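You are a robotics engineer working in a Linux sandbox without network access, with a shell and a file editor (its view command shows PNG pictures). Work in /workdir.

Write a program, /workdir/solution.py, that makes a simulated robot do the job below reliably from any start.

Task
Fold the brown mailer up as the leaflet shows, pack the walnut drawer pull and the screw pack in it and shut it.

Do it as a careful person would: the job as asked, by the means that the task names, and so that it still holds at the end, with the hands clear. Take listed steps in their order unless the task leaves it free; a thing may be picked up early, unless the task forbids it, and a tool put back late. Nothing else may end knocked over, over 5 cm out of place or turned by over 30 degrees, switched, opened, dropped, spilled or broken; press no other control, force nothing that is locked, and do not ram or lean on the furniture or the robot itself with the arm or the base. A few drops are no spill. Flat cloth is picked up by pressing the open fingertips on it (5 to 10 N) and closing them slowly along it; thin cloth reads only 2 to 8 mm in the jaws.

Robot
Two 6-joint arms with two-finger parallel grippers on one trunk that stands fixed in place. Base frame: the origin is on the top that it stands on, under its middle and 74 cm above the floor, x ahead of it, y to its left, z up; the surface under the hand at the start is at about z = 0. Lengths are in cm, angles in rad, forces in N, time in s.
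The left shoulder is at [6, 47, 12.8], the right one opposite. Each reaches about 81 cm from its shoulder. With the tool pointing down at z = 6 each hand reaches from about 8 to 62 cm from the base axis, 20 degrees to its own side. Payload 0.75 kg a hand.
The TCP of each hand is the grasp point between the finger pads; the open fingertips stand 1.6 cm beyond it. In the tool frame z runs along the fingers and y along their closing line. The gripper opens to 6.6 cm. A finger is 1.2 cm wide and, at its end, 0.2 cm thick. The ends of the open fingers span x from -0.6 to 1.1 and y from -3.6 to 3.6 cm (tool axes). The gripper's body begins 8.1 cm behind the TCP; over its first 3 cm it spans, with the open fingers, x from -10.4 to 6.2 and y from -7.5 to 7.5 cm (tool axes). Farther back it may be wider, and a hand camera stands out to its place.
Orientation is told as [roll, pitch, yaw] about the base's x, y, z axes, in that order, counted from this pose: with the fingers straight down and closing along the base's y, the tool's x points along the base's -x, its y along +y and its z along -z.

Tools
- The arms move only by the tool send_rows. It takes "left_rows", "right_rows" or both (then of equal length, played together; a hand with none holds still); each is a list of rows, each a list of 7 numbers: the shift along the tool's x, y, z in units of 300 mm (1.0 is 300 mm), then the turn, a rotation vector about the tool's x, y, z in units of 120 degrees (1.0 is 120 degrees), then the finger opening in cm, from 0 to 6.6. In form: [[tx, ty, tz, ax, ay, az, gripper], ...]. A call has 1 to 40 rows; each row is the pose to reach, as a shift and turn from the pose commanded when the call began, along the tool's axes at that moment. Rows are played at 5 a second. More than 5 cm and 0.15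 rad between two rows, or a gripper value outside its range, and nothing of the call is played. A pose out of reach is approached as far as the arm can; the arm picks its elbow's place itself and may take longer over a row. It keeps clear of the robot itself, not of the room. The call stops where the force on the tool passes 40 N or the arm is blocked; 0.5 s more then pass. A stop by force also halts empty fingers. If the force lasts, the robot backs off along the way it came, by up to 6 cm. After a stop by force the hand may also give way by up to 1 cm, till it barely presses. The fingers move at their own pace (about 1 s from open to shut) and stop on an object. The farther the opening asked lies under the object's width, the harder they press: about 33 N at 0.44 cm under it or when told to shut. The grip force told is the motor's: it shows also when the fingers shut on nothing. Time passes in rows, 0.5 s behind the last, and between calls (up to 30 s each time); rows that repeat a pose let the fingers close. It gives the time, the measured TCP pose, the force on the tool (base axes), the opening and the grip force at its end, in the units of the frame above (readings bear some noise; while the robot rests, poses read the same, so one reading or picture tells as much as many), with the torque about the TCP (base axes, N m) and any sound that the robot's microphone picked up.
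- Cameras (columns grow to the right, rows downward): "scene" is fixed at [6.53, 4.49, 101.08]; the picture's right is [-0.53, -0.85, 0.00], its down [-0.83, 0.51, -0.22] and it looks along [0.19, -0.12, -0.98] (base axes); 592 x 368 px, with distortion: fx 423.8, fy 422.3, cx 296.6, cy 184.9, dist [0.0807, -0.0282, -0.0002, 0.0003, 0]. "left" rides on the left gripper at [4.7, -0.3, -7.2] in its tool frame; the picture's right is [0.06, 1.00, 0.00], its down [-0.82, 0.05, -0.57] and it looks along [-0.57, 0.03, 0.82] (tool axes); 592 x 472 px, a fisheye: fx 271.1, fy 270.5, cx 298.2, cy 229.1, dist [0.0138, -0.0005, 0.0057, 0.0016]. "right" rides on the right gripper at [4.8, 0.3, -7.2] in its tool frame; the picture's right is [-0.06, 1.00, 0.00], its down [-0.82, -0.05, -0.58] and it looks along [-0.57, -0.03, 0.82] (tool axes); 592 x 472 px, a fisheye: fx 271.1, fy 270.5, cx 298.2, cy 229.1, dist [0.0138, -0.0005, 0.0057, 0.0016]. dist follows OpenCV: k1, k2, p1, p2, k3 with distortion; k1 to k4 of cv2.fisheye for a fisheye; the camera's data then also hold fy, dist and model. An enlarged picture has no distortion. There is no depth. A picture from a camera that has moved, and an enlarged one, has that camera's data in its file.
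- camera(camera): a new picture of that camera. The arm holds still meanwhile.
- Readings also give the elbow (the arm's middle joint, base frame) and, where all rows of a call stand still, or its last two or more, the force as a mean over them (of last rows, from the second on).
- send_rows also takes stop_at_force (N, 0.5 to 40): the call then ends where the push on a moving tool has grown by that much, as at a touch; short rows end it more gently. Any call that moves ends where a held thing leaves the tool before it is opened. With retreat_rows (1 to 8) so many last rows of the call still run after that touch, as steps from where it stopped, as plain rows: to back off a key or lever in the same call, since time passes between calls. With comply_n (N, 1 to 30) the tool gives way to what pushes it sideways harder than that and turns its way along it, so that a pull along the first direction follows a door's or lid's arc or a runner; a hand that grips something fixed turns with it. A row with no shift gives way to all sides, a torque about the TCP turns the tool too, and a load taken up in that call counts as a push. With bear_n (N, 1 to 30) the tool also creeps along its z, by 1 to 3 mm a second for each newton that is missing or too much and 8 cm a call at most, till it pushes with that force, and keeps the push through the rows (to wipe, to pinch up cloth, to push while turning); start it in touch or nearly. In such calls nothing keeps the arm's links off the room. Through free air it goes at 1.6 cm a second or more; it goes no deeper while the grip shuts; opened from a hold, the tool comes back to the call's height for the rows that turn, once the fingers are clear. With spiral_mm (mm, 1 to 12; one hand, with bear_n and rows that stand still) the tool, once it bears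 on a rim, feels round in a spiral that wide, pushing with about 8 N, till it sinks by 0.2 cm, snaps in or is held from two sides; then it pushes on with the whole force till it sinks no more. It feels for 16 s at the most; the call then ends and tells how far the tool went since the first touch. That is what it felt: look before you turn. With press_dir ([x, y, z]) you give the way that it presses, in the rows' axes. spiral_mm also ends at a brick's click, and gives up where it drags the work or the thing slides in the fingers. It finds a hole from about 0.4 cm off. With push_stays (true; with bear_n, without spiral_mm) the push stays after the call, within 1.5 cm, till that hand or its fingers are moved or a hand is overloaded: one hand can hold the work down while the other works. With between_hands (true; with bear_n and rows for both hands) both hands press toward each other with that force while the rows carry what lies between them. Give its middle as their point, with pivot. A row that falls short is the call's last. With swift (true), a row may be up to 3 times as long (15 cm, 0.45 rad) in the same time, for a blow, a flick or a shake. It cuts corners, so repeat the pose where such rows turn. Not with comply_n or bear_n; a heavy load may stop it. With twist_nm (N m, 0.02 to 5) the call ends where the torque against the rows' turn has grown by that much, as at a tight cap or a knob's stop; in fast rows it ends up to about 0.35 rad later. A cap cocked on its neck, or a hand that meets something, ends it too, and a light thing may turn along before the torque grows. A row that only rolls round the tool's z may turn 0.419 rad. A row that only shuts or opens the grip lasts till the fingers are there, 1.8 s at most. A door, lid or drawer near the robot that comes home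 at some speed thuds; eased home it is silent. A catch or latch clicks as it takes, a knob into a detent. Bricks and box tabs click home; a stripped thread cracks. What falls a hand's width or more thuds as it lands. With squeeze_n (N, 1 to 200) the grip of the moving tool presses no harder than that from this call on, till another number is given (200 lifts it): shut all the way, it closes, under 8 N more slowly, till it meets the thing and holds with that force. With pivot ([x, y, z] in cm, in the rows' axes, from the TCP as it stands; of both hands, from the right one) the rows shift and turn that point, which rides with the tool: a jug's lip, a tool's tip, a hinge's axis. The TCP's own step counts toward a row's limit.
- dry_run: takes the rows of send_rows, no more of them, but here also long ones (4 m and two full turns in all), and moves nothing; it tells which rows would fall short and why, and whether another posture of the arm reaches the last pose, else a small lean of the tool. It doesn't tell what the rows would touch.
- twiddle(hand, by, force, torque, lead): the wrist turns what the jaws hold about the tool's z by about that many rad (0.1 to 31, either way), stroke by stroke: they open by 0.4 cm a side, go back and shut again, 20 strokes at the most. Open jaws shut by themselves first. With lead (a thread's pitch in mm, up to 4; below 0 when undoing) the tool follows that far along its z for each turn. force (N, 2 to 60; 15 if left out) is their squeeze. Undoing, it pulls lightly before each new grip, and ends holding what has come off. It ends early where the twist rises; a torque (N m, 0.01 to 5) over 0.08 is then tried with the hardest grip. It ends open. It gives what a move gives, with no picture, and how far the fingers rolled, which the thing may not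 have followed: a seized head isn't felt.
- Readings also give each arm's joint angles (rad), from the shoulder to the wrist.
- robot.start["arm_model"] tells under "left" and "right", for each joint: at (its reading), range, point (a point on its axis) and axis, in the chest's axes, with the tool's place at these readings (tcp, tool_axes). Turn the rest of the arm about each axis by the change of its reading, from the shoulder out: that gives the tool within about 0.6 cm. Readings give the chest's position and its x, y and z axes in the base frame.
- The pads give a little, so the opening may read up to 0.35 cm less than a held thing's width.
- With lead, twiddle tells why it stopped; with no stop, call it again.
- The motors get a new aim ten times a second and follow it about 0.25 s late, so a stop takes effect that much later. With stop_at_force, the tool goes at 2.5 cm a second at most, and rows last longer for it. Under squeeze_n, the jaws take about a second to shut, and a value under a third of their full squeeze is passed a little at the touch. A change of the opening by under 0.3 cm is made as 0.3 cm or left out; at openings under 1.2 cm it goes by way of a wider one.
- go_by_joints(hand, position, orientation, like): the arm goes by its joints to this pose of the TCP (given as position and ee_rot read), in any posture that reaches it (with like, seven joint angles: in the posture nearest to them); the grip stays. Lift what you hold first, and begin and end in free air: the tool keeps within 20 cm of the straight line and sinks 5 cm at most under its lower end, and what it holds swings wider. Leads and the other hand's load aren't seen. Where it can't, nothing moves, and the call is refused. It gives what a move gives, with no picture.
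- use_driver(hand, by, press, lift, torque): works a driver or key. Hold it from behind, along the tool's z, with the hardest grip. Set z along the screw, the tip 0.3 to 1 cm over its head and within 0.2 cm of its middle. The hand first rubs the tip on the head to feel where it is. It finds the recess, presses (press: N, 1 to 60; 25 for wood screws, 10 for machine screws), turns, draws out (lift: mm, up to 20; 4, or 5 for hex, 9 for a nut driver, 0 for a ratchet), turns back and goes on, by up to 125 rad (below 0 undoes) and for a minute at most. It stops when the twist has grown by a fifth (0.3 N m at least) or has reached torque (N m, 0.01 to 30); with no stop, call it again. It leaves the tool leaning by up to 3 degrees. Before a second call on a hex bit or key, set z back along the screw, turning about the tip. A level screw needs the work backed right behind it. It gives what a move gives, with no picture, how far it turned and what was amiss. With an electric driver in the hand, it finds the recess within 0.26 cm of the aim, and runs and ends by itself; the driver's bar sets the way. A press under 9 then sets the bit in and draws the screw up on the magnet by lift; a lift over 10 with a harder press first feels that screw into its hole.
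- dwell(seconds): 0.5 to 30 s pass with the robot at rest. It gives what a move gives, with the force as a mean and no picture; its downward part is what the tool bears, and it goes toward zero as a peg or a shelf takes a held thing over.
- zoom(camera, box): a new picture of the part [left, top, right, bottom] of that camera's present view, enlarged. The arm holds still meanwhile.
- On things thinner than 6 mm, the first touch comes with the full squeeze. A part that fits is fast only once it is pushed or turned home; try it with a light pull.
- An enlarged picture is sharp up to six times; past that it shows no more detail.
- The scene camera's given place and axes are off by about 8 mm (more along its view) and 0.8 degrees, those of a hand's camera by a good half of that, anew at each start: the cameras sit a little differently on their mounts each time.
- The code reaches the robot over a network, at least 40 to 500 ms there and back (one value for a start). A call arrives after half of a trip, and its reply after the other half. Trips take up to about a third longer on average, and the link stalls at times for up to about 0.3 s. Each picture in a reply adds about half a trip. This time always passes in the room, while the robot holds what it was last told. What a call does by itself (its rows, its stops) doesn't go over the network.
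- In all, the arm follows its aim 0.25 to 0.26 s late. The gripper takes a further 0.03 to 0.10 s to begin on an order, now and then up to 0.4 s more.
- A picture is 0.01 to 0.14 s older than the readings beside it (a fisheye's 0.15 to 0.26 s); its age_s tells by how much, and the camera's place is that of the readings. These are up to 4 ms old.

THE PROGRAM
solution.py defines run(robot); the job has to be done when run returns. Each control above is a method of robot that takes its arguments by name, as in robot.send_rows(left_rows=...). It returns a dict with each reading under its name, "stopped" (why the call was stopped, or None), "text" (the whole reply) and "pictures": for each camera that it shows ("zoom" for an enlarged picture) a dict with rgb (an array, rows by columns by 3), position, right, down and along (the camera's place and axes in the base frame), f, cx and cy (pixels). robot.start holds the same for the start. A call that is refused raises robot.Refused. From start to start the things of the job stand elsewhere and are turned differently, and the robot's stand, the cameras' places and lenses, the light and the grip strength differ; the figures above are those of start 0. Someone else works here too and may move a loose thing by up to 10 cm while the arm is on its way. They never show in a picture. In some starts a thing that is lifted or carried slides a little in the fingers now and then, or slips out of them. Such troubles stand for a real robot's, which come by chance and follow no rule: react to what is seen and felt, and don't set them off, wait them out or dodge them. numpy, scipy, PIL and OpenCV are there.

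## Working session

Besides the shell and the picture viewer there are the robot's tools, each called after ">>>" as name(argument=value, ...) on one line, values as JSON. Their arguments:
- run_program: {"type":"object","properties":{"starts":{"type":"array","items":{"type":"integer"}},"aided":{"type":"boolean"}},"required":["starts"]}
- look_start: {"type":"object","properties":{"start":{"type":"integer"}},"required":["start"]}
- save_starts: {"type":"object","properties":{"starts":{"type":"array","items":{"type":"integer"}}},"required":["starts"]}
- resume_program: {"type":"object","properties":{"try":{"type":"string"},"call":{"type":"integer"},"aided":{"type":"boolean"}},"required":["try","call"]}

Start 0 reads:
clock: 0.0
left_position: [34.93, 4.66, 20.43]
left_ee_rot: [0.014, 0.009, -0.003]
left_ft_force: [0.8, -0.6, -0.5]
left_moment: [0.05, -0.02, -0.02]
left_gripper_width: 6.61
left_gripper_force: 0.0
left_joint angles: [0.972, 0.627, 0.0, 0.716, 0.0, 1.817, 0.967]
left_elbow: [18.6, 28.51, 33.61]
right_position: [34.98, -22.76, 23.03]
right_ee_rot: [-0.009, 0.011, 0.004]
right_ft_force: [-0.1, 0.5, 0.6]
right_moment: [0.03, 0.05, 0.03]
right_gripper_width: 6.61
right_gripper_force: 0.1
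right_joint angles: [0.696, 0.07, 0.0, 1.48, 0.0, 1.606, 0.691]
right_elbow: [12.2, -41.9, 42.31]
chest position: [0.01, 0.0, 12.8]
chest axes: [[1.0, 0.0004, 0.0], [-0.0004, 1.0, 0.0], [0.0, 0.0, 1.0]]
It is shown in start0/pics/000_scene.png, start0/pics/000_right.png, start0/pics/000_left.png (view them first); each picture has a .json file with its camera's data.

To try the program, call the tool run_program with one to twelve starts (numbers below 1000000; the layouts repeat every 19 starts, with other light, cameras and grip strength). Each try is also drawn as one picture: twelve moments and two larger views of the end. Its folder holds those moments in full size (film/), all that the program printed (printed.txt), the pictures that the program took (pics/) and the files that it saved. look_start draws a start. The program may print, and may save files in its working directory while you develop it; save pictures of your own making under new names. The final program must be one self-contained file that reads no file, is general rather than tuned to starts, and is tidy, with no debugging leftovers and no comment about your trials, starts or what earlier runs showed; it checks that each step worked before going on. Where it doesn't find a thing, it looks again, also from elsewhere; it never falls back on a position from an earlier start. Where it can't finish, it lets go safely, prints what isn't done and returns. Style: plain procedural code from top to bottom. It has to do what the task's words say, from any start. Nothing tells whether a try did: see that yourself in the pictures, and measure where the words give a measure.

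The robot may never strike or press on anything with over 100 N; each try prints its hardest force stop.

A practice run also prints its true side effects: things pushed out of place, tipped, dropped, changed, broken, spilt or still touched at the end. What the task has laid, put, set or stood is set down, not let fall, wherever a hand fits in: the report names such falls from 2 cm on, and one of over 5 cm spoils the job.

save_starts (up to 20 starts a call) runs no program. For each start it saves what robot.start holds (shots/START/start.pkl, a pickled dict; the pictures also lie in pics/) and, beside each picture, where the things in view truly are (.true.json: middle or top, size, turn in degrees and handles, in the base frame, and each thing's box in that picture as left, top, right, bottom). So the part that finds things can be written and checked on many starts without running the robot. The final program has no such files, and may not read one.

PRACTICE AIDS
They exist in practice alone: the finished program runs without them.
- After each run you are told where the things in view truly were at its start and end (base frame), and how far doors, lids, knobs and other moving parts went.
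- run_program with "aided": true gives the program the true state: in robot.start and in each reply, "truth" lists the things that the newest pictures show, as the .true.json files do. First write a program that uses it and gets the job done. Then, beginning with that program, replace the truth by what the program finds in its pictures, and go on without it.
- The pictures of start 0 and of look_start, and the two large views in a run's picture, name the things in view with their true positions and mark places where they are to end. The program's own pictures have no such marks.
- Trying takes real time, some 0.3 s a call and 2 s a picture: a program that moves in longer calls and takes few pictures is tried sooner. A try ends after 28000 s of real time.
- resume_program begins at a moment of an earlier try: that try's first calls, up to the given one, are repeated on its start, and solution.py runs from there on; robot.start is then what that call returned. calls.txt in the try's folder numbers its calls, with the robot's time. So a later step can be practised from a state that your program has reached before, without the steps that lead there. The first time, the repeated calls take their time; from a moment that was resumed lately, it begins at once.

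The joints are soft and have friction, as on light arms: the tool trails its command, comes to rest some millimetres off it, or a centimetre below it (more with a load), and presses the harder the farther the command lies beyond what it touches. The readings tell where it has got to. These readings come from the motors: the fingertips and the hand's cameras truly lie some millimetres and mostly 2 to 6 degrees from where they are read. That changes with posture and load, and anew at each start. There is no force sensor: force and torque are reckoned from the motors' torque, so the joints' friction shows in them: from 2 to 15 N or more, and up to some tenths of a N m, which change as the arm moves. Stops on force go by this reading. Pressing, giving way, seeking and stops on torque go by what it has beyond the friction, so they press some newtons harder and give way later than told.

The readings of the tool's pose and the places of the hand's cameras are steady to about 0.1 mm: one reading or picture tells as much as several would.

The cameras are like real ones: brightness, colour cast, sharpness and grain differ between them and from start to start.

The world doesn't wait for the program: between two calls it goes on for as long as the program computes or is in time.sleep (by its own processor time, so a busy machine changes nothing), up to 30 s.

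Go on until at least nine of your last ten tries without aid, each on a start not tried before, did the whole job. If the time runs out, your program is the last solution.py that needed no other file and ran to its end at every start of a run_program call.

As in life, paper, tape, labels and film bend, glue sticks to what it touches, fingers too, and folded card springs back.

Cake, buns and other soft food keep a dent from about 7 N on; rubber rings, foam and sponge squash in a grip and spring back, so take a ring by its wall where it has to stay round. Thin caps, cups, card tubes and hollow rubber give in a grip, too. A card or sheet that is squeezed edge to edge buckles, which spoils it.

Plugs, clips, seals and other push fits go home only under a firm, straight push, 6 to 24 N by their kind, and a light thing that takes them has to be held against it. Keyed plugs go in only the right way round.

```bash
cd /workdir; ls -laR . | head -50; cat start0/pics/*.json; nproc; free -g; python3 -c "import sys, numpy, scipy, cv2, PIL; print(sys.version, numpy.__version__, scipy.__version__, cv2.__version__)"
```

```text
.:
total 16
drwxr-xr-x  4 agent agent 4096 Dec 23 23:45 .
drwxr-xr-x 22 root  root  4096 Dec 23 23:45 ..
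drwxr-xr-x  2 agent agent 4096 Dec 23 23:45 pics
drwxr-xr-x  3 agent agent 4096 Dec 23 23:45 start0

./pics:
total 8
drwxr-xr-x 2 agent agent 4096 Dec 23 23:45 .
drwxr-xr-x 4 agent agent 4096 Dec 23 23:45 ..

./start0:
total 12
drwxr-xr-x 3 agent agent 4096 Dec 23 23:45 .
drwxr-xr-x 4 agent agent 4096 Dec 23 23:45 ..
drwxr-xr-x 2 agent agent 4096 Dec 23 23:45 pics

./start0/pics:
total 1084
drwxr-xr-x 2 agent agent   4096 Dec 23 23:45 .
drwxr-xr-x 3 agent agent   4096 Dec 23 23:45 ..
-rw-r--r-- 1 agent agent    270 Jan  1  1970 000_left.json
-rw-r--r-- 1 agent agent 405764 Jan  1  1970 000_left.png
-rw-r--r-- 1 agent agent    274 Jan  1  1970 000_right.json
-rw-r--r-- 1 agent agent 337317 Jan  1  1970 000_right.png
-rw-r--r-- 1 agent agent    274 Jan  1  1970 000_scene.json
-rw-r--r-- 1 agent agent 338482 Jan  1  1970 000_scene.png
{"position": [30.22, 4.22, 27.62], "right": [-0.0583, 0.9982, 0.0159], "down": [0.8225, 0.0391, 0.5674], "along": [0.5658, 0.0462, -0.8232], "f": 271.1, "cx": 298.2, "cy": 229.1, "fy": 270.5, "dist": [0.0138, -0.0005, 0.0057, 0.0016], "model": "fisheye", "age_s": 0.212}{"position": [30.21, -22.46, 30.17], "right": [0.0535, 0.9985, -0.0077], "down": [0.8235, -0.0397, 0.5659], "along": [0.5647, -0.0366, -0.8245], "f": 271.1, "cx": 298.2, "cy": 229.1, "fy": 270.5, "dist": [0.0138, -0.0005, 0.0057, 0.0016], "model": "fisheye", "age_s": 0.255}{"position": [6.53, 4.49, 101.08], "right": [-0.5264, -0.8503, 0.0], "down": [-0.8296, 0.5136, -0.2188], "along": [0.1861, -0.1152, -0.9758], "f": 423.8, "cx": 296.6, "cy": 184.9, "fy": 422.3, "dist": [0.0807, -0.0282, -0.0002, 0.0003, 0], "model": "radial", "age_s": 0.025}2
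               total        used        free      shared  buff/cache   available
Mem:               3           0           3           0           0           3
Swap:              0           0           0
3.13.15 (main, Aug  5 2026, 12:25:43) [GCC 15.3.0] 2.3.5 1.16.1 4.12.0
```

View /workdir/start0/pics/000_scene.png

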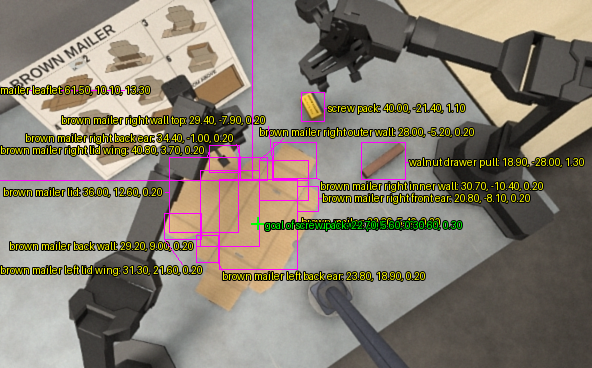

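View /workdir/start0/pics/000_right.png

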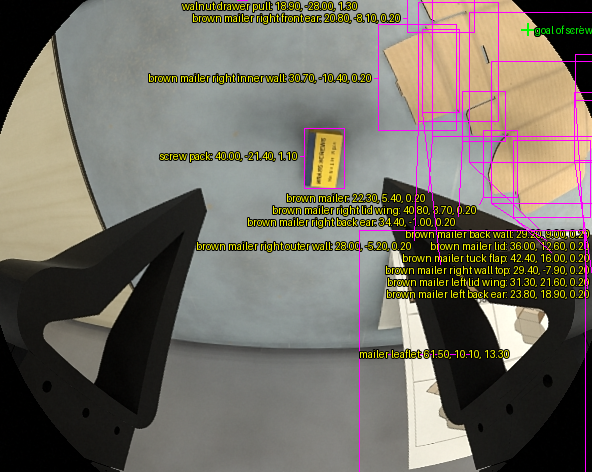

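View /workdir/start0/pics/000_left.png

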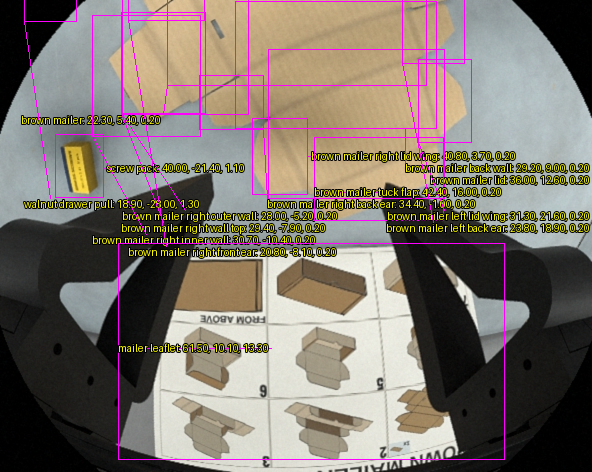

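>>> save_starts(starts=[0,1,2,3,4,5,6,7,8,9,10,11,12,13,14,15,16,17,18])

```text
shots/0: start.pkl, pics/000_scene.true.json, pics/000_right.true.json, pics/000_left.true.json
shots/1: start.pkl, pics/000_scene.true.json, pics/000_right.true.json, pics/000_left.true.json
shots/2: start.pkl, pics/000_scene.true.json, pics/000_right.true.json, pics/000_left.true.json
shots/3: start.pkl, pics/000_scene.true.json, pics/000_right.true.json, pics/000_left.true.json
shots/4: start.pkl, pics/000_scene.true.json, pics/000_right.true.json, pics/000_left.true.json
shots/5: start.pkl, pics/000_scene.true.json, pics/000_right.true.json, pics/000_left.true.json
shots/6: start.pkl, pics/000_scene.true.json, pics/000_right.true.json, pics/000_left.true.json
shots/7: start.pkl, pics/000_scene.true.json, pics/000_right.true.json, pics/000_left.true.json
shots/8: start.pkl, pics/000_scene.true.json, pics/000_right.true.json, pics/000_left.true.json
shots/9: start.pkl, pics/000_scene.true.json, pics/000_right.true.json, pics/000_left.true.json
shots/10: start.pkl, pics/000_scene.true.json, pics/000_right.true.json, pics/000_left.true.json
shots/11: start.pkl, pics/000_scene.true.json, pics/000_right.true.json, pics/000_left.true.json
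shots/12: start.pkl, pics/000_scene.true.json, pics/000_right.true.json, pics/000_left.true.json
shots/13: start.pkl, pics/000_scene.true.json, pics/000_right.true.json, pics/000_left.true.json
shots/14: start.pkl, pics/000_scene.true.json, pics/000_right.true.json, pics/000_left.true.json
shots/15: start.pkl, pics/000_scene.true.json, pics/000_right.true.json, pics/000_left.true.json
shots/16: start.pkl, pics/000_scene.true.json, pics/000_right.true.json, pics/000_left.true.json
shots/17: start.pkl, pics/000_scene.true.json, pics/000_right.true.json, pics/000_left.true.json
shots/18: start.pkl, pics/000_scene.true.json, pics/000_right.true.json, pics/000_left.true.json
```

```bash
cd /workdir; ls -la shots/0 shots/0/pics; cat shots/0/pics/000_scene.true.json; echo; python3 -c "
import pickle
d=pickle.load(open('shots/0/start.pkl','rb'))
def show(k,v,ind=0):
    if isinstance(v,dict):
        print(' '*ind+str(k)+':')
        for a,b in v.items(): show(a,b,ind+2)
    elif hasattr(v,'shape') and v.size>50: print(' '*ind,k,v.shape,v.dtype)
    else: print(' '*ind,k,repr(v))
show('start',d)
"
```

```text
shots/0:
total 2296
drwxr-xr-x  3 agent agent    4096 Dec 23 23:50 .
drwxr-xr-x 21 agent agent    4096 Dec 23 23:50 ..
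drwxr-xr-x  2 agent agent    4096 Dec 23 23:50 pics
-rw-r--r--  1 agent agent 2335062 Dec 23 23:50 start.pkl

shots/0/pics:
total 1060
drwxr-xr-x 2 agent agent   4096 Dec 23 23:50 .
drwxr-xr-x 3 agent agent   4096 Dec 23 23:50 ..
-rw-r--r-- 1 agent agent    270 Jan  1  1970 000_left.json
-rw-r--r-- 1 agent agent 401004 Jan  1  1970 000_left.png
-rw-r--r-- 1 agent agent   3292 Jan  1  1970 000_left.true.json
-rw-r--r-- 1 agent agent    274 Jan  1  1970 000_right.json
-rw-r--r-- 1 agent agent 323974 Jan  1  1970 000_right.png
-rw-r--r-- 1 agent agent   3297 Jan  1  1970 000_right.true.json
-rw-r--r-- 1 agent agent    274 Jan  1  1970 000_scene.json
-rw-r--r-- 1 agent agent 321837 Jan  1  1970 000_scene.png
-rw-r--r-- 1 agent agent   3276 Jan  1  1970 000_scene.true.json
{"time_s": 0.0, "things": [{"name": "brown mailer", "centre": [22.3, 5.4, 0.2], "size": [18.6, 10.3, 0.3], "yaw": -62.0, "tilt": 0, "foot_top_z": [0.0, 0.3], "box": [219, 179, 297, 269]}, {"name": "walnut drawer pull", "centre": [18.9, -28.0, 1.3], "size": [11.6, 2.2, 2.6], "yaw": -86.0, "tilt": 0, "foot_top_z": [0.0, 2.6], "box": [361, 142, 405, 179]}, {"name": "brown mailer inside", "top": [22.7, 5.6, 0.3], "size": [14.2, 7.6], "yaw": -62.0}, {"name": "screw pack", "centre": [40.0, -21.4, 1.1], "size": [6.2, 3.6, 2.2], "yaw": 174.0, "tilt": 0, "foot_top_z": [0.0, 2.2], "box": [301, 92, 324, 121]}, {"name": "brown mailer right lid wing", "centre": [40.8, 3.7, 0.2], "handles": [[42.5, 2.7, 0.2]], "moves": "turns", "axis": [-0.88, -0.47, 0.0], "pivot": [39.7, 5.3, 0.2], "now": 0.0, "shut_open": [90.0, 0.0], "box": [209, 145, 239, 172]}, {"name": "brown mailer right back ear", "centre": [34.4, -1.0, 0.2], "handles": [[34.8, -2.7, 0.2]], "moves": "turns", "axis": [-0.88, -0.47, 0.0], "pivot": [33.5, 1.1, 0.2],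 "now": 0.0, "shut_open": [90.0, 0.0], "box": [240, 157, 267, 180]}, {"name": "brown mailer back wall", "centre": [29.2, 9.0, 0.2], "moves": "turns", "axis": [0.47, -0.88, 0.0], "pivot": [26.9, 7.8, 0.2], "now": -0.0, "shut_open": [90.0, 0.0], "box": [200, 170, 259, 246]}, {"name": "brown mailer lid", "centre": [36.0, 12.6, 0.2], "moves": "turns", "axis": [0.47, -0.88, 0.0], "pivot": [31.6, 10.3, 0.2], "now": -0.0, "shut_open": [90.0, 0.0], "box": [169, 157, 238, 232]}, {"name": "brown mailer right outer wall", "centre": [28.0, -5.2, 0.2], "moves": "turns", "axis": [-0.88, -0.47, 0.0], "pivot": [26.7, -2.9, 0.2], "now": -0.0, "shut_open": [90.0, 0.0], "box": [259, 160, 308, 200]}, {"name": "brown mailer tuck flap", "centre": [42.4, 16.0, 0.2], "handles": [[43.7, 16.7, 0.2]], "moves": "turns", "axis": [0.47, -0.88, 0.0], "pivot": [40.4, 14.9, 0.2], "now": -0.0, "shut_open": [90.0, 0.0]}, {"name": "brown mailer right wall top", "centre": [29.4, -7.9, 0.2], "moves": "turns", "axis": [-0.88, -0.47, 0.0], "pivot": [29.2, -7.6, 0.2], "now": -0.0, "shut_open": [90.0, 0.0], "box": [272, 160, 308, 180]}, {"name": "brown mailer right inner wall", "centre": [30.7, -10.4, 0.2], "handles": [[31.6, -12.0, 0.2]], "moves": "turns", "axis": [-0.88, -0.47, 0.0], "pivot": [29.5, -8.2, 0.2], "now": 0.0, "shut_open": [90.0, 0.0], "box": [273, 142, 316, 178]}, {"name": "brown mailer left lid wing", "centre": [31.3, 21.6, 0.2], "handles": [[31.5, 23.6, 0.2]], "moves": "turns", "axis": [0.88, 0.47, 0.0], "pivot": [32.0, 19.8, 0.2], "now": 0.0, "shut_open": [90.0, 0.0], "box": [164, 213, 201, 239]}, {"name": "brown mailer left back ear", "centre": [23.8, 18.9, 0.2], "handles": [[22.7, 20.2, 0.2]], "moves": "turns", "axis": [0.88, 0.47, 0.0], "pivot": [25.1, 17.0, 0.2], "now": 0.0, "shut_open": [90.0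, 0.0], "box": [196, 235, 218, 262]}, {"name": "brown mailer right front ear", "centre": [20.8, -8.1, 0.2], "handles": [[22.0, -9.5, 0.2]], "moves": "turns", "axis": [-0.88, -0.47, 0.0], "pivot": [19.6, -6.3, 0.2], "now": -0.0, "shut_open": [90.0, 0.0], "box": [297, 186, 318, 211]}, {"name": "mailer leaflet", "centre": [61.5, 10.1, 13.3], "size": [42.0, 19.3, 26.5], "yaw": -86.0, "tilt": 0, "foot_top_z": [0.0, 26.5], "box": [-3, -5, 252, 180]}]}
start:
   stopped None
   text 'clock: 0.0\nleft_position: [34.93, 4.66, 20.43]\nleft_ee_rot: [0.014, 0.009, -0.003]\nleft_ft_force: [0.8, -0.6, -0.5]\nleft_moment: [0.05, -0.02, -0.02]\nleft_gripper_width: 6.61\nleft_gripper_force: 0.0\nleft_joint angles: [0.972, 0.627, 0.0, 0.716, 0.0, 1.817, 0.967]\nleft_elbow: [18.6, 28.51, 33.61]\nright_position: [34.98, -22.76, 23.03]\nright_ee_rot: [-0.009, 0.011, 0.004]\nright_ft_force: [-0.1, 0.5, 0.6]\nright_moment: [0.03, 0.05, 0.03]\nright_gripper_width: 6.61\nright_gripper_force: 0.1\nright_joint angles: [0.696, 0.07, 0.0, 1.48, 0.0, 1.606, 0.691]\nright_elbow: [12.2, -41.9, 42.31]\nchest position: [0.01, 0.0, 12.8]\nchest axes: [[1.0, 0.0004, 0.0], [-0.0004, 1.0, 0.0], [0.0, 0.0, 1.0]]'
   clock 0.0
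   left_position [34.93, 4.66, 20.43]
   left_ee_rot [0.014, 0.009, -0.003]
   left_ft_force [0.8, -0.6, -0.5]
   left_moment [0.05, -0.02, -0.02]
   left_gripper_width 6.61
   left_gripper_force 0.0
   left_joint angles [0.972, 0.627, 0.0, 0.716, 0.0, 1.817, 0.967]
   left_elbow [18.6, 28.51, 33.61]
   right_position [34.98, -22.76, 23.03]
   right_ee_rot [-0.009, 0.011, 0.004]
   right_ft_force [-0.1, 0.5, 0.6]
   right_moment [0.03, 0.05, 0.03]
   right_gripper_width 6.61
   right_gripper_force 0.1
   right_joint angles [0.696, 0.07, 0.0, 1.48, 0.0, 1.606, 0.691]
   right_elbow [12.2, -41.9, 42.31]
   chest position [0.01, 0.0, 12.8]
   chest axes [[1.0, 0.0004, 0.0], [-0.0004, 1.0, 0.0], [0.0, 0.0, 1.0]]
  pictures:
    scene:
       position array([  6.53,   4.49, 101.08])
       right array([-0.5264, -0.8503,  0.    ])
       down array([-0.8296,  0.5136, -0.2188])
       along array([ 0.1861, -0.1152, -0.9758])
       f 423.8
       cx 296.6
       cy 184.9
       fy 422.3
       dist array([ 0.0807, -0.0282, -0.0002,  0.0003,  0.    ])
       model 'radial'
       age_s 0.025
       rgb (368, 592, 3) uint8
    right:
       position array([ 30.21, -22.46,  30.17])
       right array([ 0.0535,  0.9985, -0.0077])
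       down array([ 0.8235, -0.0397,  0.5659])
       along array([ 0.5647, -0.0366, -0.8245])
       f 271.1
       cx 298.2
       cy 229.1
       fy 270.5
       dist array([ 0.0138, -0.0005,  0.0057,  0.0016])
       model 'fisheye'
       age_s 0.255
       rgb (472, 592, 3) uint8
    left:
       position array([30.22,  4.22, 27.62])
       right array([-0.0583,  0.9982,  0.0159])
       down array([0.8225, 0.0391, 0.5674])
       along array([ 0.5658,  0.0462, -0.8232])
       f 271.1
       cx 298.2
       cy 229.1
       fy 270.5
       dist array([ 0.0138, -0.0005,  0.0057,  0.0016])
       model 'fisheye'
       age_s 0.212
       rgb (472, 592, 3) uint8
  arm_model:
    left:
       at [0.97145, 0.62657, 0.0, 0.71628, 0.0, 1.81602, 0.96691]
       range [[-3.05433, 3.05433], [-1.81514, 1.22173], [0.0, 0.0], [0.03491, 3.10669], [-3.05433, 3.05433], [-1.8326, 2.19911], [-3.05433, 3.05433]]
       point [[6.0, 47.0, -4.8], [6.0, 47.0, 0.0], [6.0, 47.0, 0.0], [18.65, 28.49, 20.81], [29.64, 12.41, 25.33], [35.13, 4.36, 27.59], [35.03, 4.51, 17.12]]
       axis [[0.0, 0.0, -1.0], [0.8257, 0.5641, 0.0], [0.0, 0.0, 0.0], [0.8257, 0.5641, 0.0], [-0.5496, 0.8043, -0.226], [0.8257, 0.5641, 0.0], [0.0098, -0.0143, 0.9999]]
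       slides [False, False, False, False, False, False, False]
       tcp [34.94, 4.65, 7.62]
       tool_axes [[-1.0, 0.0036, 0.009], [0.0037, 0.9999, 0.0143], [-0.009, 0.0143, -0.9999]]
    right:
       at [0.69604, 0.06929, 0.0, 1.47952, 0.0007, 1.60658, 0.69115]
       range [[-3.05433, 3.05433], [-1.81514, 1.22173], [0.0, 0.0], [0.03491, 3.10669], [-3.05433, 3.05433], [-1.8326, 2.19911], [-3.05433, 3.05433]]
       point [[6.0, -47.0, -4.8], [6.0, -47.0, 0.0], [6.0, -47.0, 0.0], [12.15, -41.86, 29.52], [27.5, -29.04, 29.96], [35.17, -22.63, 30.18], [35.06, -22.72, 19.7]]
       axis [[0.0, 0.0, 1.0], [-0.6411, 0.7674, 0.0], [0.0, 0.0, 0.0], [-0.6411, 0.7674, 0.0], [0.7672, 0.641, 0.022], [-0.6411, 0.7674, 0.0007], [-0.011, -0.0083, -0.9999]]
       slides [False, False, False, False, False, False, False]
       tcp [34.96, -22.79, 10.21]
       tool_axes [[-0.9999, -0.0039, 0.0103], [-0.004, 1.0, -0.0082], [-0.0102, -0.0083, -0.9999]]
```

```bash
cd /workdir; mkdir -p tmp; python3 -c "
import cv2, numpy as np
ims=[cv2.imread(f'shots/{i}/pics/000_scene.png') for i in range(19)]
for i,im in enumerate(ims): cv2.putText(im,str(i),(5,360),0,0.8,(0,0,255),2)
ims.append(ims[0]*0)
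cv2.imwrite('tmp/a.png',np.vstack([np.hstack(ims[r*3:r*3+3]) for r in range(3)]))
cv2.imwrite('tmp/b.png',np.vstack([np.hstack(ims[9+r*3:9+r*3+3]) for r in range(3)]))
cv2.imwrite('tmp/c.png',cv2.resize(ims[0],None,fx=3,fy=3,interpolation=cv2.INTER_CUBIC))
"
python3 -c "
import json,pickle
for i in range(19):
    T={}
    for c in ['scene','left','right']:
        for t in json.load(open(f'shots/{i}/pics/000_{c}.true.json'))['things']: T[t['name']]=t
    d=pickle.load(open(f'shots/{i}/start.pkl','rb'))
    print(i, d['left_position'], d['right_position'], d['chest position'], d['arm_model']['left']['point'][1], d['pictures']['scene']['position'])
    for n,t in T.items():
        if 'moves' not in t: print('    ',n,t.get('centre',t.get('top')),t['size'],t['yaw'])
"
```

```text
0 [34.93, 4.66, 20.43] [34.98, -22.76, 23.03] [0.01, 0.0, 12.8] [6.0, 47.0, 0.0] [  6.53   4.49 101.08]
     brown mailer [22.3, 5.4, 0.2] [18.6, 10.3, 0.3] -62.0
     walnut drawer pull [18.9, -28.0, 1.3] [11.6, 2.2, 2.6] -86.0
     brown mailer inside [22.7, 5.6, 0.3] [14.2, 7.6] -62.0
     screw pack [40.0, -21.4, 1.1] [6.2, 3.6, 2.2] 174.0
     mailer leaflet [61.5, 10.1, 13.3] [42.0, 19.3, 26.5] -86.0
1 [35.16, 2.77, 20.39] [29.42, -35.68, 30.06] [0.01, 0.01, 12.79] [6.0, 47.0, 0.0] [ 11.55  18.5  104.09]
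     brown mailer [25.0, -3.6, 0.2] [18.6, 10.3, 0.3] -59.0
     walnut drawer pull [21.8, -32.5, 1.3] [11.6, 2.2, 2.6] -1.0
     brown mailer inside [25.3, -3.4, 0.3] [14.2, 7.6] -59.0
     screw pack [45.5, -14.9, 1.1] [6.2, 3.6, 2.2] -134.0
2 [35.02, 3.51, 20.38] [31.16, -27.83, 31.0] [0.01, 0.01, 12.8] [6.0, 47.0, 0.0] [-1.35  8.83 96.16]
     brown mailer [16.6, 8.7, 0.2] [18.6, 10.3, 0.3] -100.0
     walnut drawer pull [24.1, -24.7, 1.3] [11.6, 2.2, 2.6] 158.0
     brown mailer inside [17.0, 8.6, 0.3] [14.2, 7.6] -100.0
     screw pack [24.8, -33.3, 1.1] [6.2, 3.6, 2.2] 63.0
     mailer leaflet [64.4, 1.0, 13.3] [42.0, 19.3, 26.5] -90.0
3 [39.89, 41.6, 24.76] [39.56, -46.97, 20.37] [0.01, -0.01, 12.82] [6.0, 47.0, 0.0] [ 36.17  -4.75 109.66]
     brown mailer [23.6, 1.2, 0.2] [18.6, 10.3, 0.3] 66.0
     walnut drawer pull [20.6, 32.7, 1.3] [11.6, 2.2, 2.6] 167.0
     brown mailer inside [23.2, 1.3, 0.3] [14.2, 7.6] 66.0
     screw pack [26.6, 24.1, 1.1] [6.2, 3.6, 2.2] 159.0
4 [39.66, 47.11, 26.83] [40.74, -38.15, 27.37] [0.02, 0.0, 12.8] [6.0, 47.0, 0.0] [-15.52 -14.96 141.17]
     brown mailer [16.3, 5.6, 0.2] [18.6, 10.3, 0.3] -88.0
     walnut drawer pull [13.6, -30.7, 1.3] [11.6, 2.2, 2.6] 19.0
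     brown mailer inside [16.7, 5.6, 0.3] [14.2, 7.6] -88.0
     screw pack [27.6, -24.3, 1.1] [6.2, 3.6, 2.2] 20.0
5 [34.76, 5.73, 20.35] [28.65, -20.67, 27.77] [0.01, 0.01, 12.79] [6.0, 47.0, 0.0] [-14.15 -49.1   83.05]
     brown mailer [18.2, 7.7, 0.2] [18.6, 10.3, 0.3] -105.0
     walnut drawer pull [16.1, -28.4, 1.3] [11.6, 2.2, 2.6] -128.0
     brown mailer inside [18.6, 7.6, 0.3] [14.2, 7.6] -105.0
     screw pack [27.0, -25.2, 1.1] [6.2, 3.6, 2.2] -168.0
     mailer leaflet [53.3, 15.3, 13.3] [42.0, 19.3, 26.5] -89.0
6 [28.88, -1.11, 20.4] [32.64, -46.4, 33.38] [-0.0, -0.01, 12.81] [6.0, 47.0, 0.0] [  5.69 -68.12  84.99]
     brown mailer [19.9, -1.8, 0.2] [18.6, 10.3, 0.3] -90.0
     walnut drawer pull [16.3, -34.6, 1.3] [11.6, 2.2, 2.6] -28.0
     brown mailer inside [20.3, -1.8, 0.3] [14.2, 7.6] -90.0
     screw pack [28.7, -25.0, 1.1] [6.2, 3.6, 2.2] -129.0
7 [35.17, 2.33, 20.37] [40.01, -34.6, 26.11] [0.01, -0.01, 12.81] [6.0, 47.0, 0.0] [  3.12 -16.13  99.46]
     brown mailer [22.4, 2.1, 0.2] [18.6, 10.3, 0.3] -79.0
     walnut drawer pull [21.8, -26.9, 1.3] [11.6, 2.2, 2.6] -45.0
     brown mailer inside [22.8, 2.2, 0.3] [14.2, 7.6] -79.0
     screw pack [35.0, -23.5, 1.1] [6.2, 3.6, 2.2] -108.0
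     mailer leaflet [61.2, 6.6, 13.3] [42.0, 19.3, 26.5] -93.0
8 [39.61, 47.07, 25.02] [34.8, -48.84, 25.55] [-0.0, 0.01, 12.8] [6.0, 47.0, 0.0] [  6.33  17.34 110.21]
     brown mailer [26.9, -0.2, 0.2] [18.6, 10.3, 0.3] -51.0
     walnut drawer pull [39.9, -33.7, 1.3] [11.6, 2.2, 2.6] -151.0
     brown mailer inside [27.2, 0.0, 0.3] [14.2, 7.6] -51.0
     screw pack [16.4, -33.7, 1.1] [6.2, 3.6, 2.2] -50.0
9 [39.56, 46.94, 22.79] [39.24, -42.25, 23.32] [0.01, 0.0, 12.79] [6.0, 47.0, 0.0] [  5.42  -4.53 107.59]
     brown mailer [16.2, -2.4, 0.2] [18.6, 10.3, 0.3] -113.0
     walnut drawer pull [24.9, -28.2, 1.3] [11.6, 2.2, 2.6] -40.0
     brown mailer inside [16.6, -2.6, 0.3] [14.2, 7.6] -113.0
     screw pack [42.5, -19.7, 1.1] [6.2, 3.6, 2.2] 66.0
10 [33.72, 10.24, 20.48] [28.39, -20.98, 28.32] [0.01, 0.01, 12.8] [6.0, 47.0, 0.0] [-0.7  21.66 94.3 ]
     brown mailer [16.7, 6.9, 0.2] [18.6, 10.3, 0.3] -123.0
     walnut drawer pull [23.3, -21.9, 1.3] [11.6, 2.2, 2.6] -78.0
     brown mailer inside [17.0, 6.7, 0.3] [14.2, 7.6] -123.0
     screw pack [39.7, -21.3, 1.1] [6.2, 3.6, 2.2] 174.0
     mailer leaflet [60.8, 3.7, 13.3] [42.0, 19.3, 26.5] -99.0
11 [28.79, -0.12, 20.36] [35.26, -41.78, 30.83] [0.01, 0.0, 12.8] [6.0, 47.0, 0.0] [ 12.     4.66 111.29]
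     brown mailer [31.1, -0.8, 0.2] [18.6, 10.3, 0.3] -116.0
     walnut drawer pull [11.6, -23.5, 1.3] [11.6, 2.2, 2.6] -98.0
     brown mailer inside [31.4, -1.0, 0.3] [14.2, 7.6] -116.0
     screw pack [42.6, -31.2, 1.1] [6.2, 3.6, 2.2] 95.0
12 [35.22, 2.25, 20.42] [32.43, -26.4, 28.84] [0.01, 0.02, 12.8] [6.0, 47.0, 0.0] [ 2.33 16.73 95.88]
     brown mailer [16.2, 4.5, 0.2] [18.6, 10.3, 0.3] -67.0
     walnut drawer pull [20.3, -30.0, 1.3] [11.6, 2.2, 2.6] 114.0
     brown mailer inside [16.6, 4.6, 0.3] [14.2, 7.6] -67.0
     screw pack [37.6, -24.2, 1.1] [6.2, 3.6, 2.2] 110.0
     mailer leaflet [61.5, 0.4, 13.3] [42.0, 19.3, 26.5] -88.0
13 [32.8, 25.94, 27.5] [28.84, -1.05, 20.39] [0.01, -0.0, 12.8] [6.0, 47.0, 0.0] [ 37.12 -23.13  98.11]
     brown mailer [15.7, -2.2, 0.2] [18.6, 10.3, 0.3] 79.0
     walnut drawer pull [34.1, 9.7, 1.3] [11.6, 2.2, 2.6] -40.0
     brown mailer inside [15.4, -2.1, 0.3] [14.2, 7.6] 79.0
     screw pack [11.0, 22.1, 1.1] [6.2, 3.6, 2.2] 71.0
14 [39.52, 47.01, 20.31] [31.22, -37.12, 29.63] [0.01, -0.0, 12.8] [6.0, 47.0, 0.0] [ -0.92  28.17 106.58]
     brown mailer [16.7, 4.1, 0.2] [18.6, 10.3, 0.3] -116.0
     walnut drawer pull [14.0, -21.0, 1.3] [11.6, 2.2, 2.6] 13.0
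     brown mailer inside [17.1, 3.9, 0.3] [14.2, 7.6] -116.0
     screw pack [10.5, -32.1, 1.1] [6.2, 3.6, 2.2] -152.0
15 [33.82, 9.92, 20.49] [34.55, -23.38, 23.94] [0.01, 0.01, 12.81] [6.0, 47.0, 0.0] [-12.07  11.76 103.82]
     brown mailer [17.6, 8.7, 0.2] [18.6, 10.3, 0.3] -105.0
     walnut drawer pull [5.9, -17.9, 1.3] [11.6, 2.2, 2.6] 28.0
     brown mailer inside [18.0, 8.6, 0.3] [14.2, 7.6] -105.0
     screw pack [23.3, -23.2, 1.1] [6.2, 3.6, 2.2] -115.0
     mailer leaflet [58.0, 14.7, 13.3] [42.0, 19.3, 26.5] -101.0
16 [28.85, -1.22, 20.67] [33.75, -35.79, 30.5] [-0.01, 0.02, 12.8] [6.0, 47.0, 0.0] [  2.71  -2.8  104.24]
     brown mailer [17.1, 0.6, 0.2] [18.6, 10.3, 0.3] -81.0
     walnut drawer pull [29.5, -25.9, 1.3] [11.6, 2.2, 2.6] 80.0
     brown mailer inside [17.5, 0.7, 0.3] [14.2, 7.6] -81.0
     screw pack [37.2, -25.5, 1.1] [6.2, 3.6, 2.2] 67.0
17 [28.78, -1.72, 19.5] [28.7, -30.48, 31.41] [0.0, 0.0, 12.81] [6.0, 47.0, 0.0] [  3.65 -38.01  97.76]
     brown mailer [14.0, -0.8, 0.2] [18.6, 10.3, 0.3] -98.0
     walnut drawer pull [19.1, -34.6, 1.3] [11.6, 2.2, 2.6] -156.0
     brown mailer inside [14.4, -0.9, 0.3] [14.2, 7.6] -98.0
     screw pack [30.0, -23.7, 1.1] [6.2, 3.6, 2.2] 63.0
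18 [39.65, 46.98, 26.84] [37.51, -42.58, 27.46] [0.0, -0.01, 12.81] [6.0, 47.0, 0.0] [-17.66  10.67 103.84]
     brown mailer [16.6, 3.1, 0.2] [18.6, 10.3, 0.3] -125.0
     walnut drawer pull [31.0, -29.9, 1.3] [11.6, 2.2, 2.6] -11.0
     brown mailer inside [16.9, 2.8, 0.3] [14.2, 7.6] -125.0
     screw pack [22.1, -22.1, 1.1] [6.2, 3.6, 2.2] 146.0
```

View /workdir/tmp/a.png

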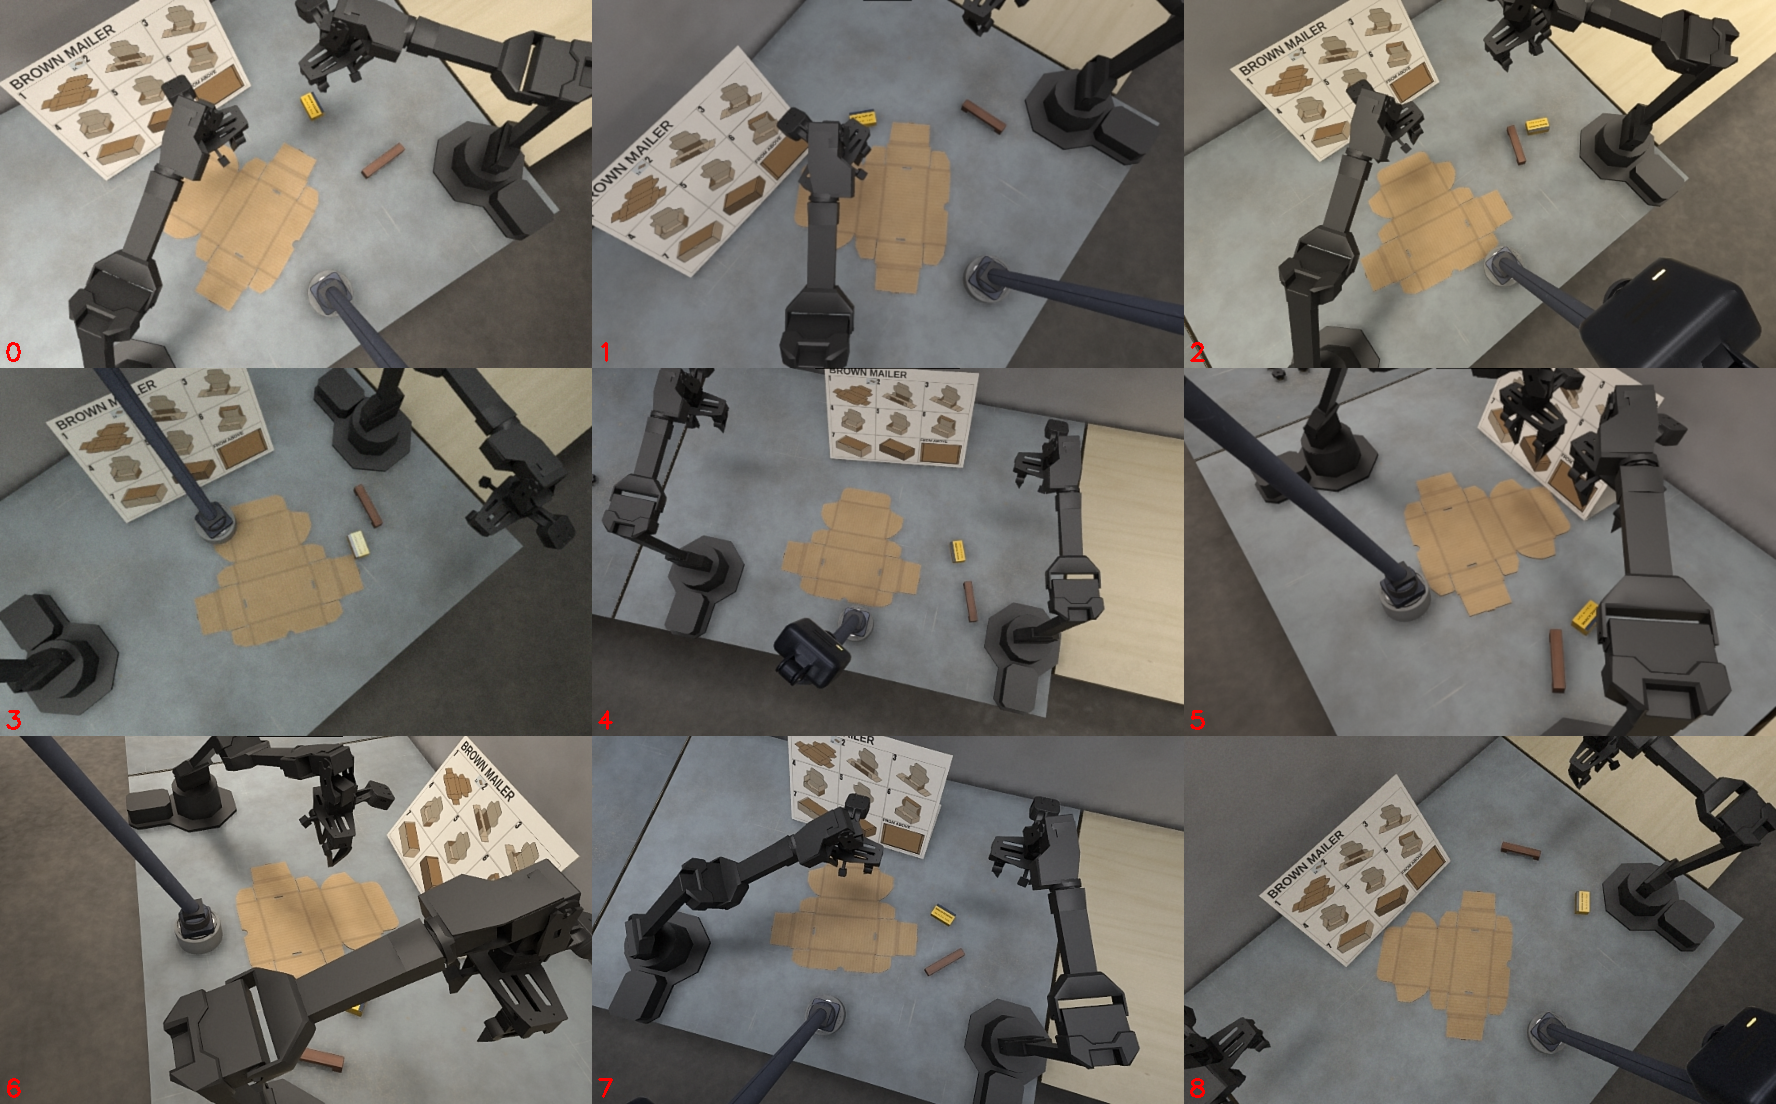

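View /workdir/tmp/b.png

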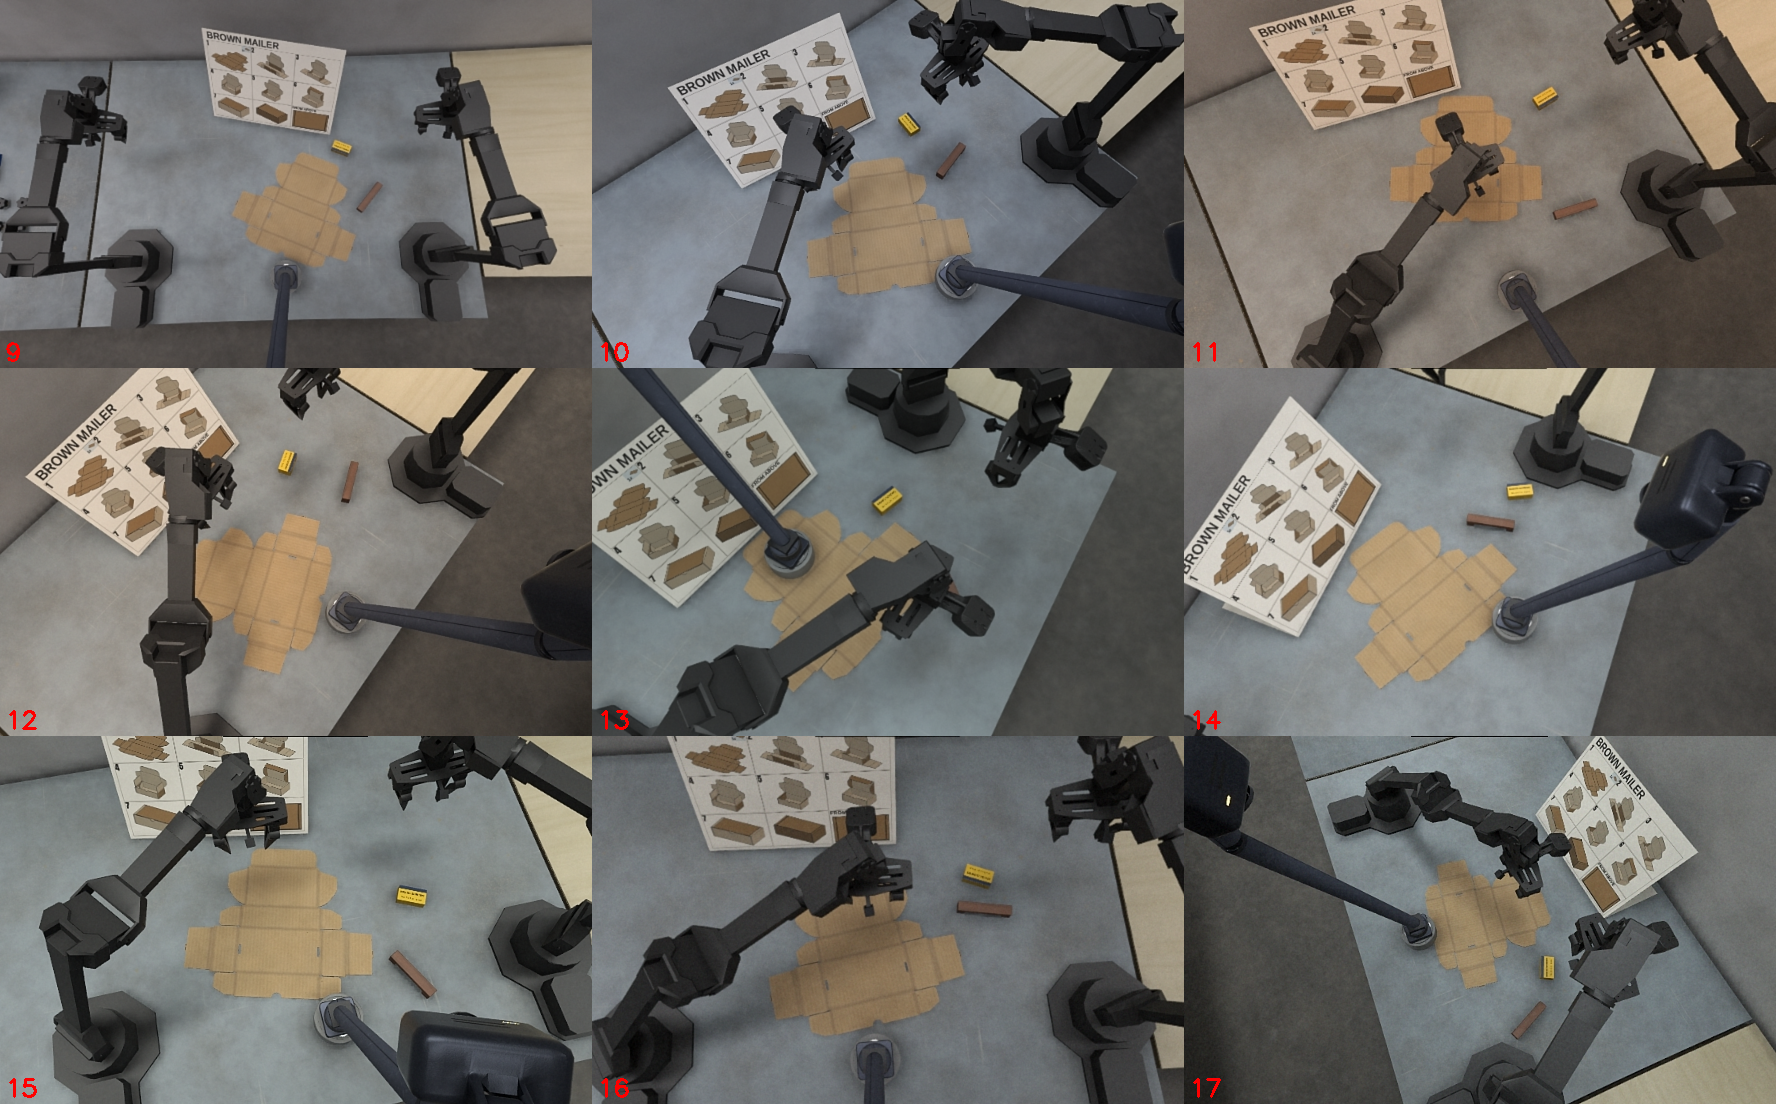

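View /workdir/tmp/c.png

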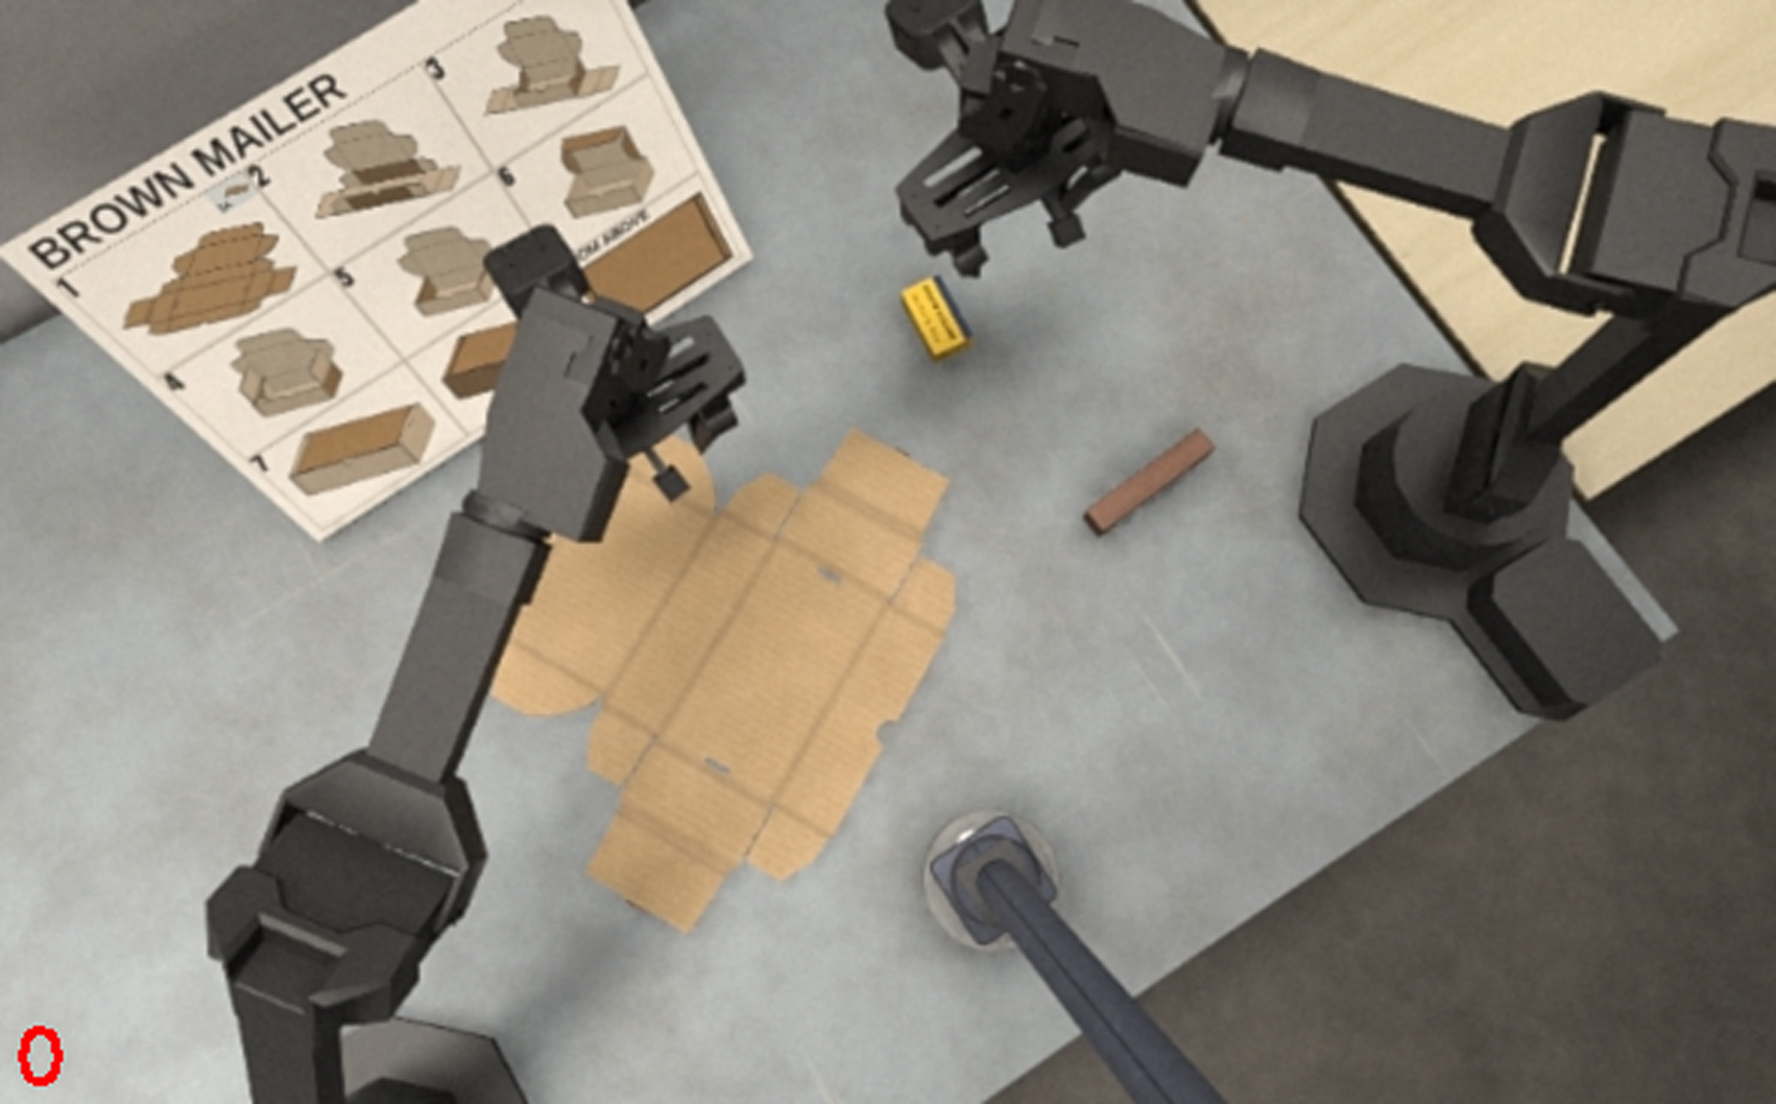

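```bash
cd /workdir; cat > solution.py <<'EOF'
import numpy as np, json, pickle, os, sys
def run(robot):
    print(os.getcwd())
    print([m for m in dir(robot) if not m.startswith('_')])
    for t in robot.start.get('truth',[]): print(json.dumps(t))
    boxes=[[195,20,355,140],[205,40,260,80],[245,45,300,85],[290,50,345,90],[205,65,260,100],[245,70,300,105],[285,75,340,110],[210,90,260,122],[245,97,295,129],[285,102,335,134],
      [225,145,365,275],[230,180,300,240],[290,205,360,270],[270,148,355,215],[350,175,395,215],[70,70,140,150],[400,60,480,140]]
    for b in boxes:
        r=robot.zoom(camera='scene',box=b)
    print(r['text']); print({k:v for k,v in r['pictures']['zoom'].items() if k!='rgb'}, r['pictures']['zoom']['rgb'].shape)
    print(list(r))
EOF
```

```text
(no output)
```

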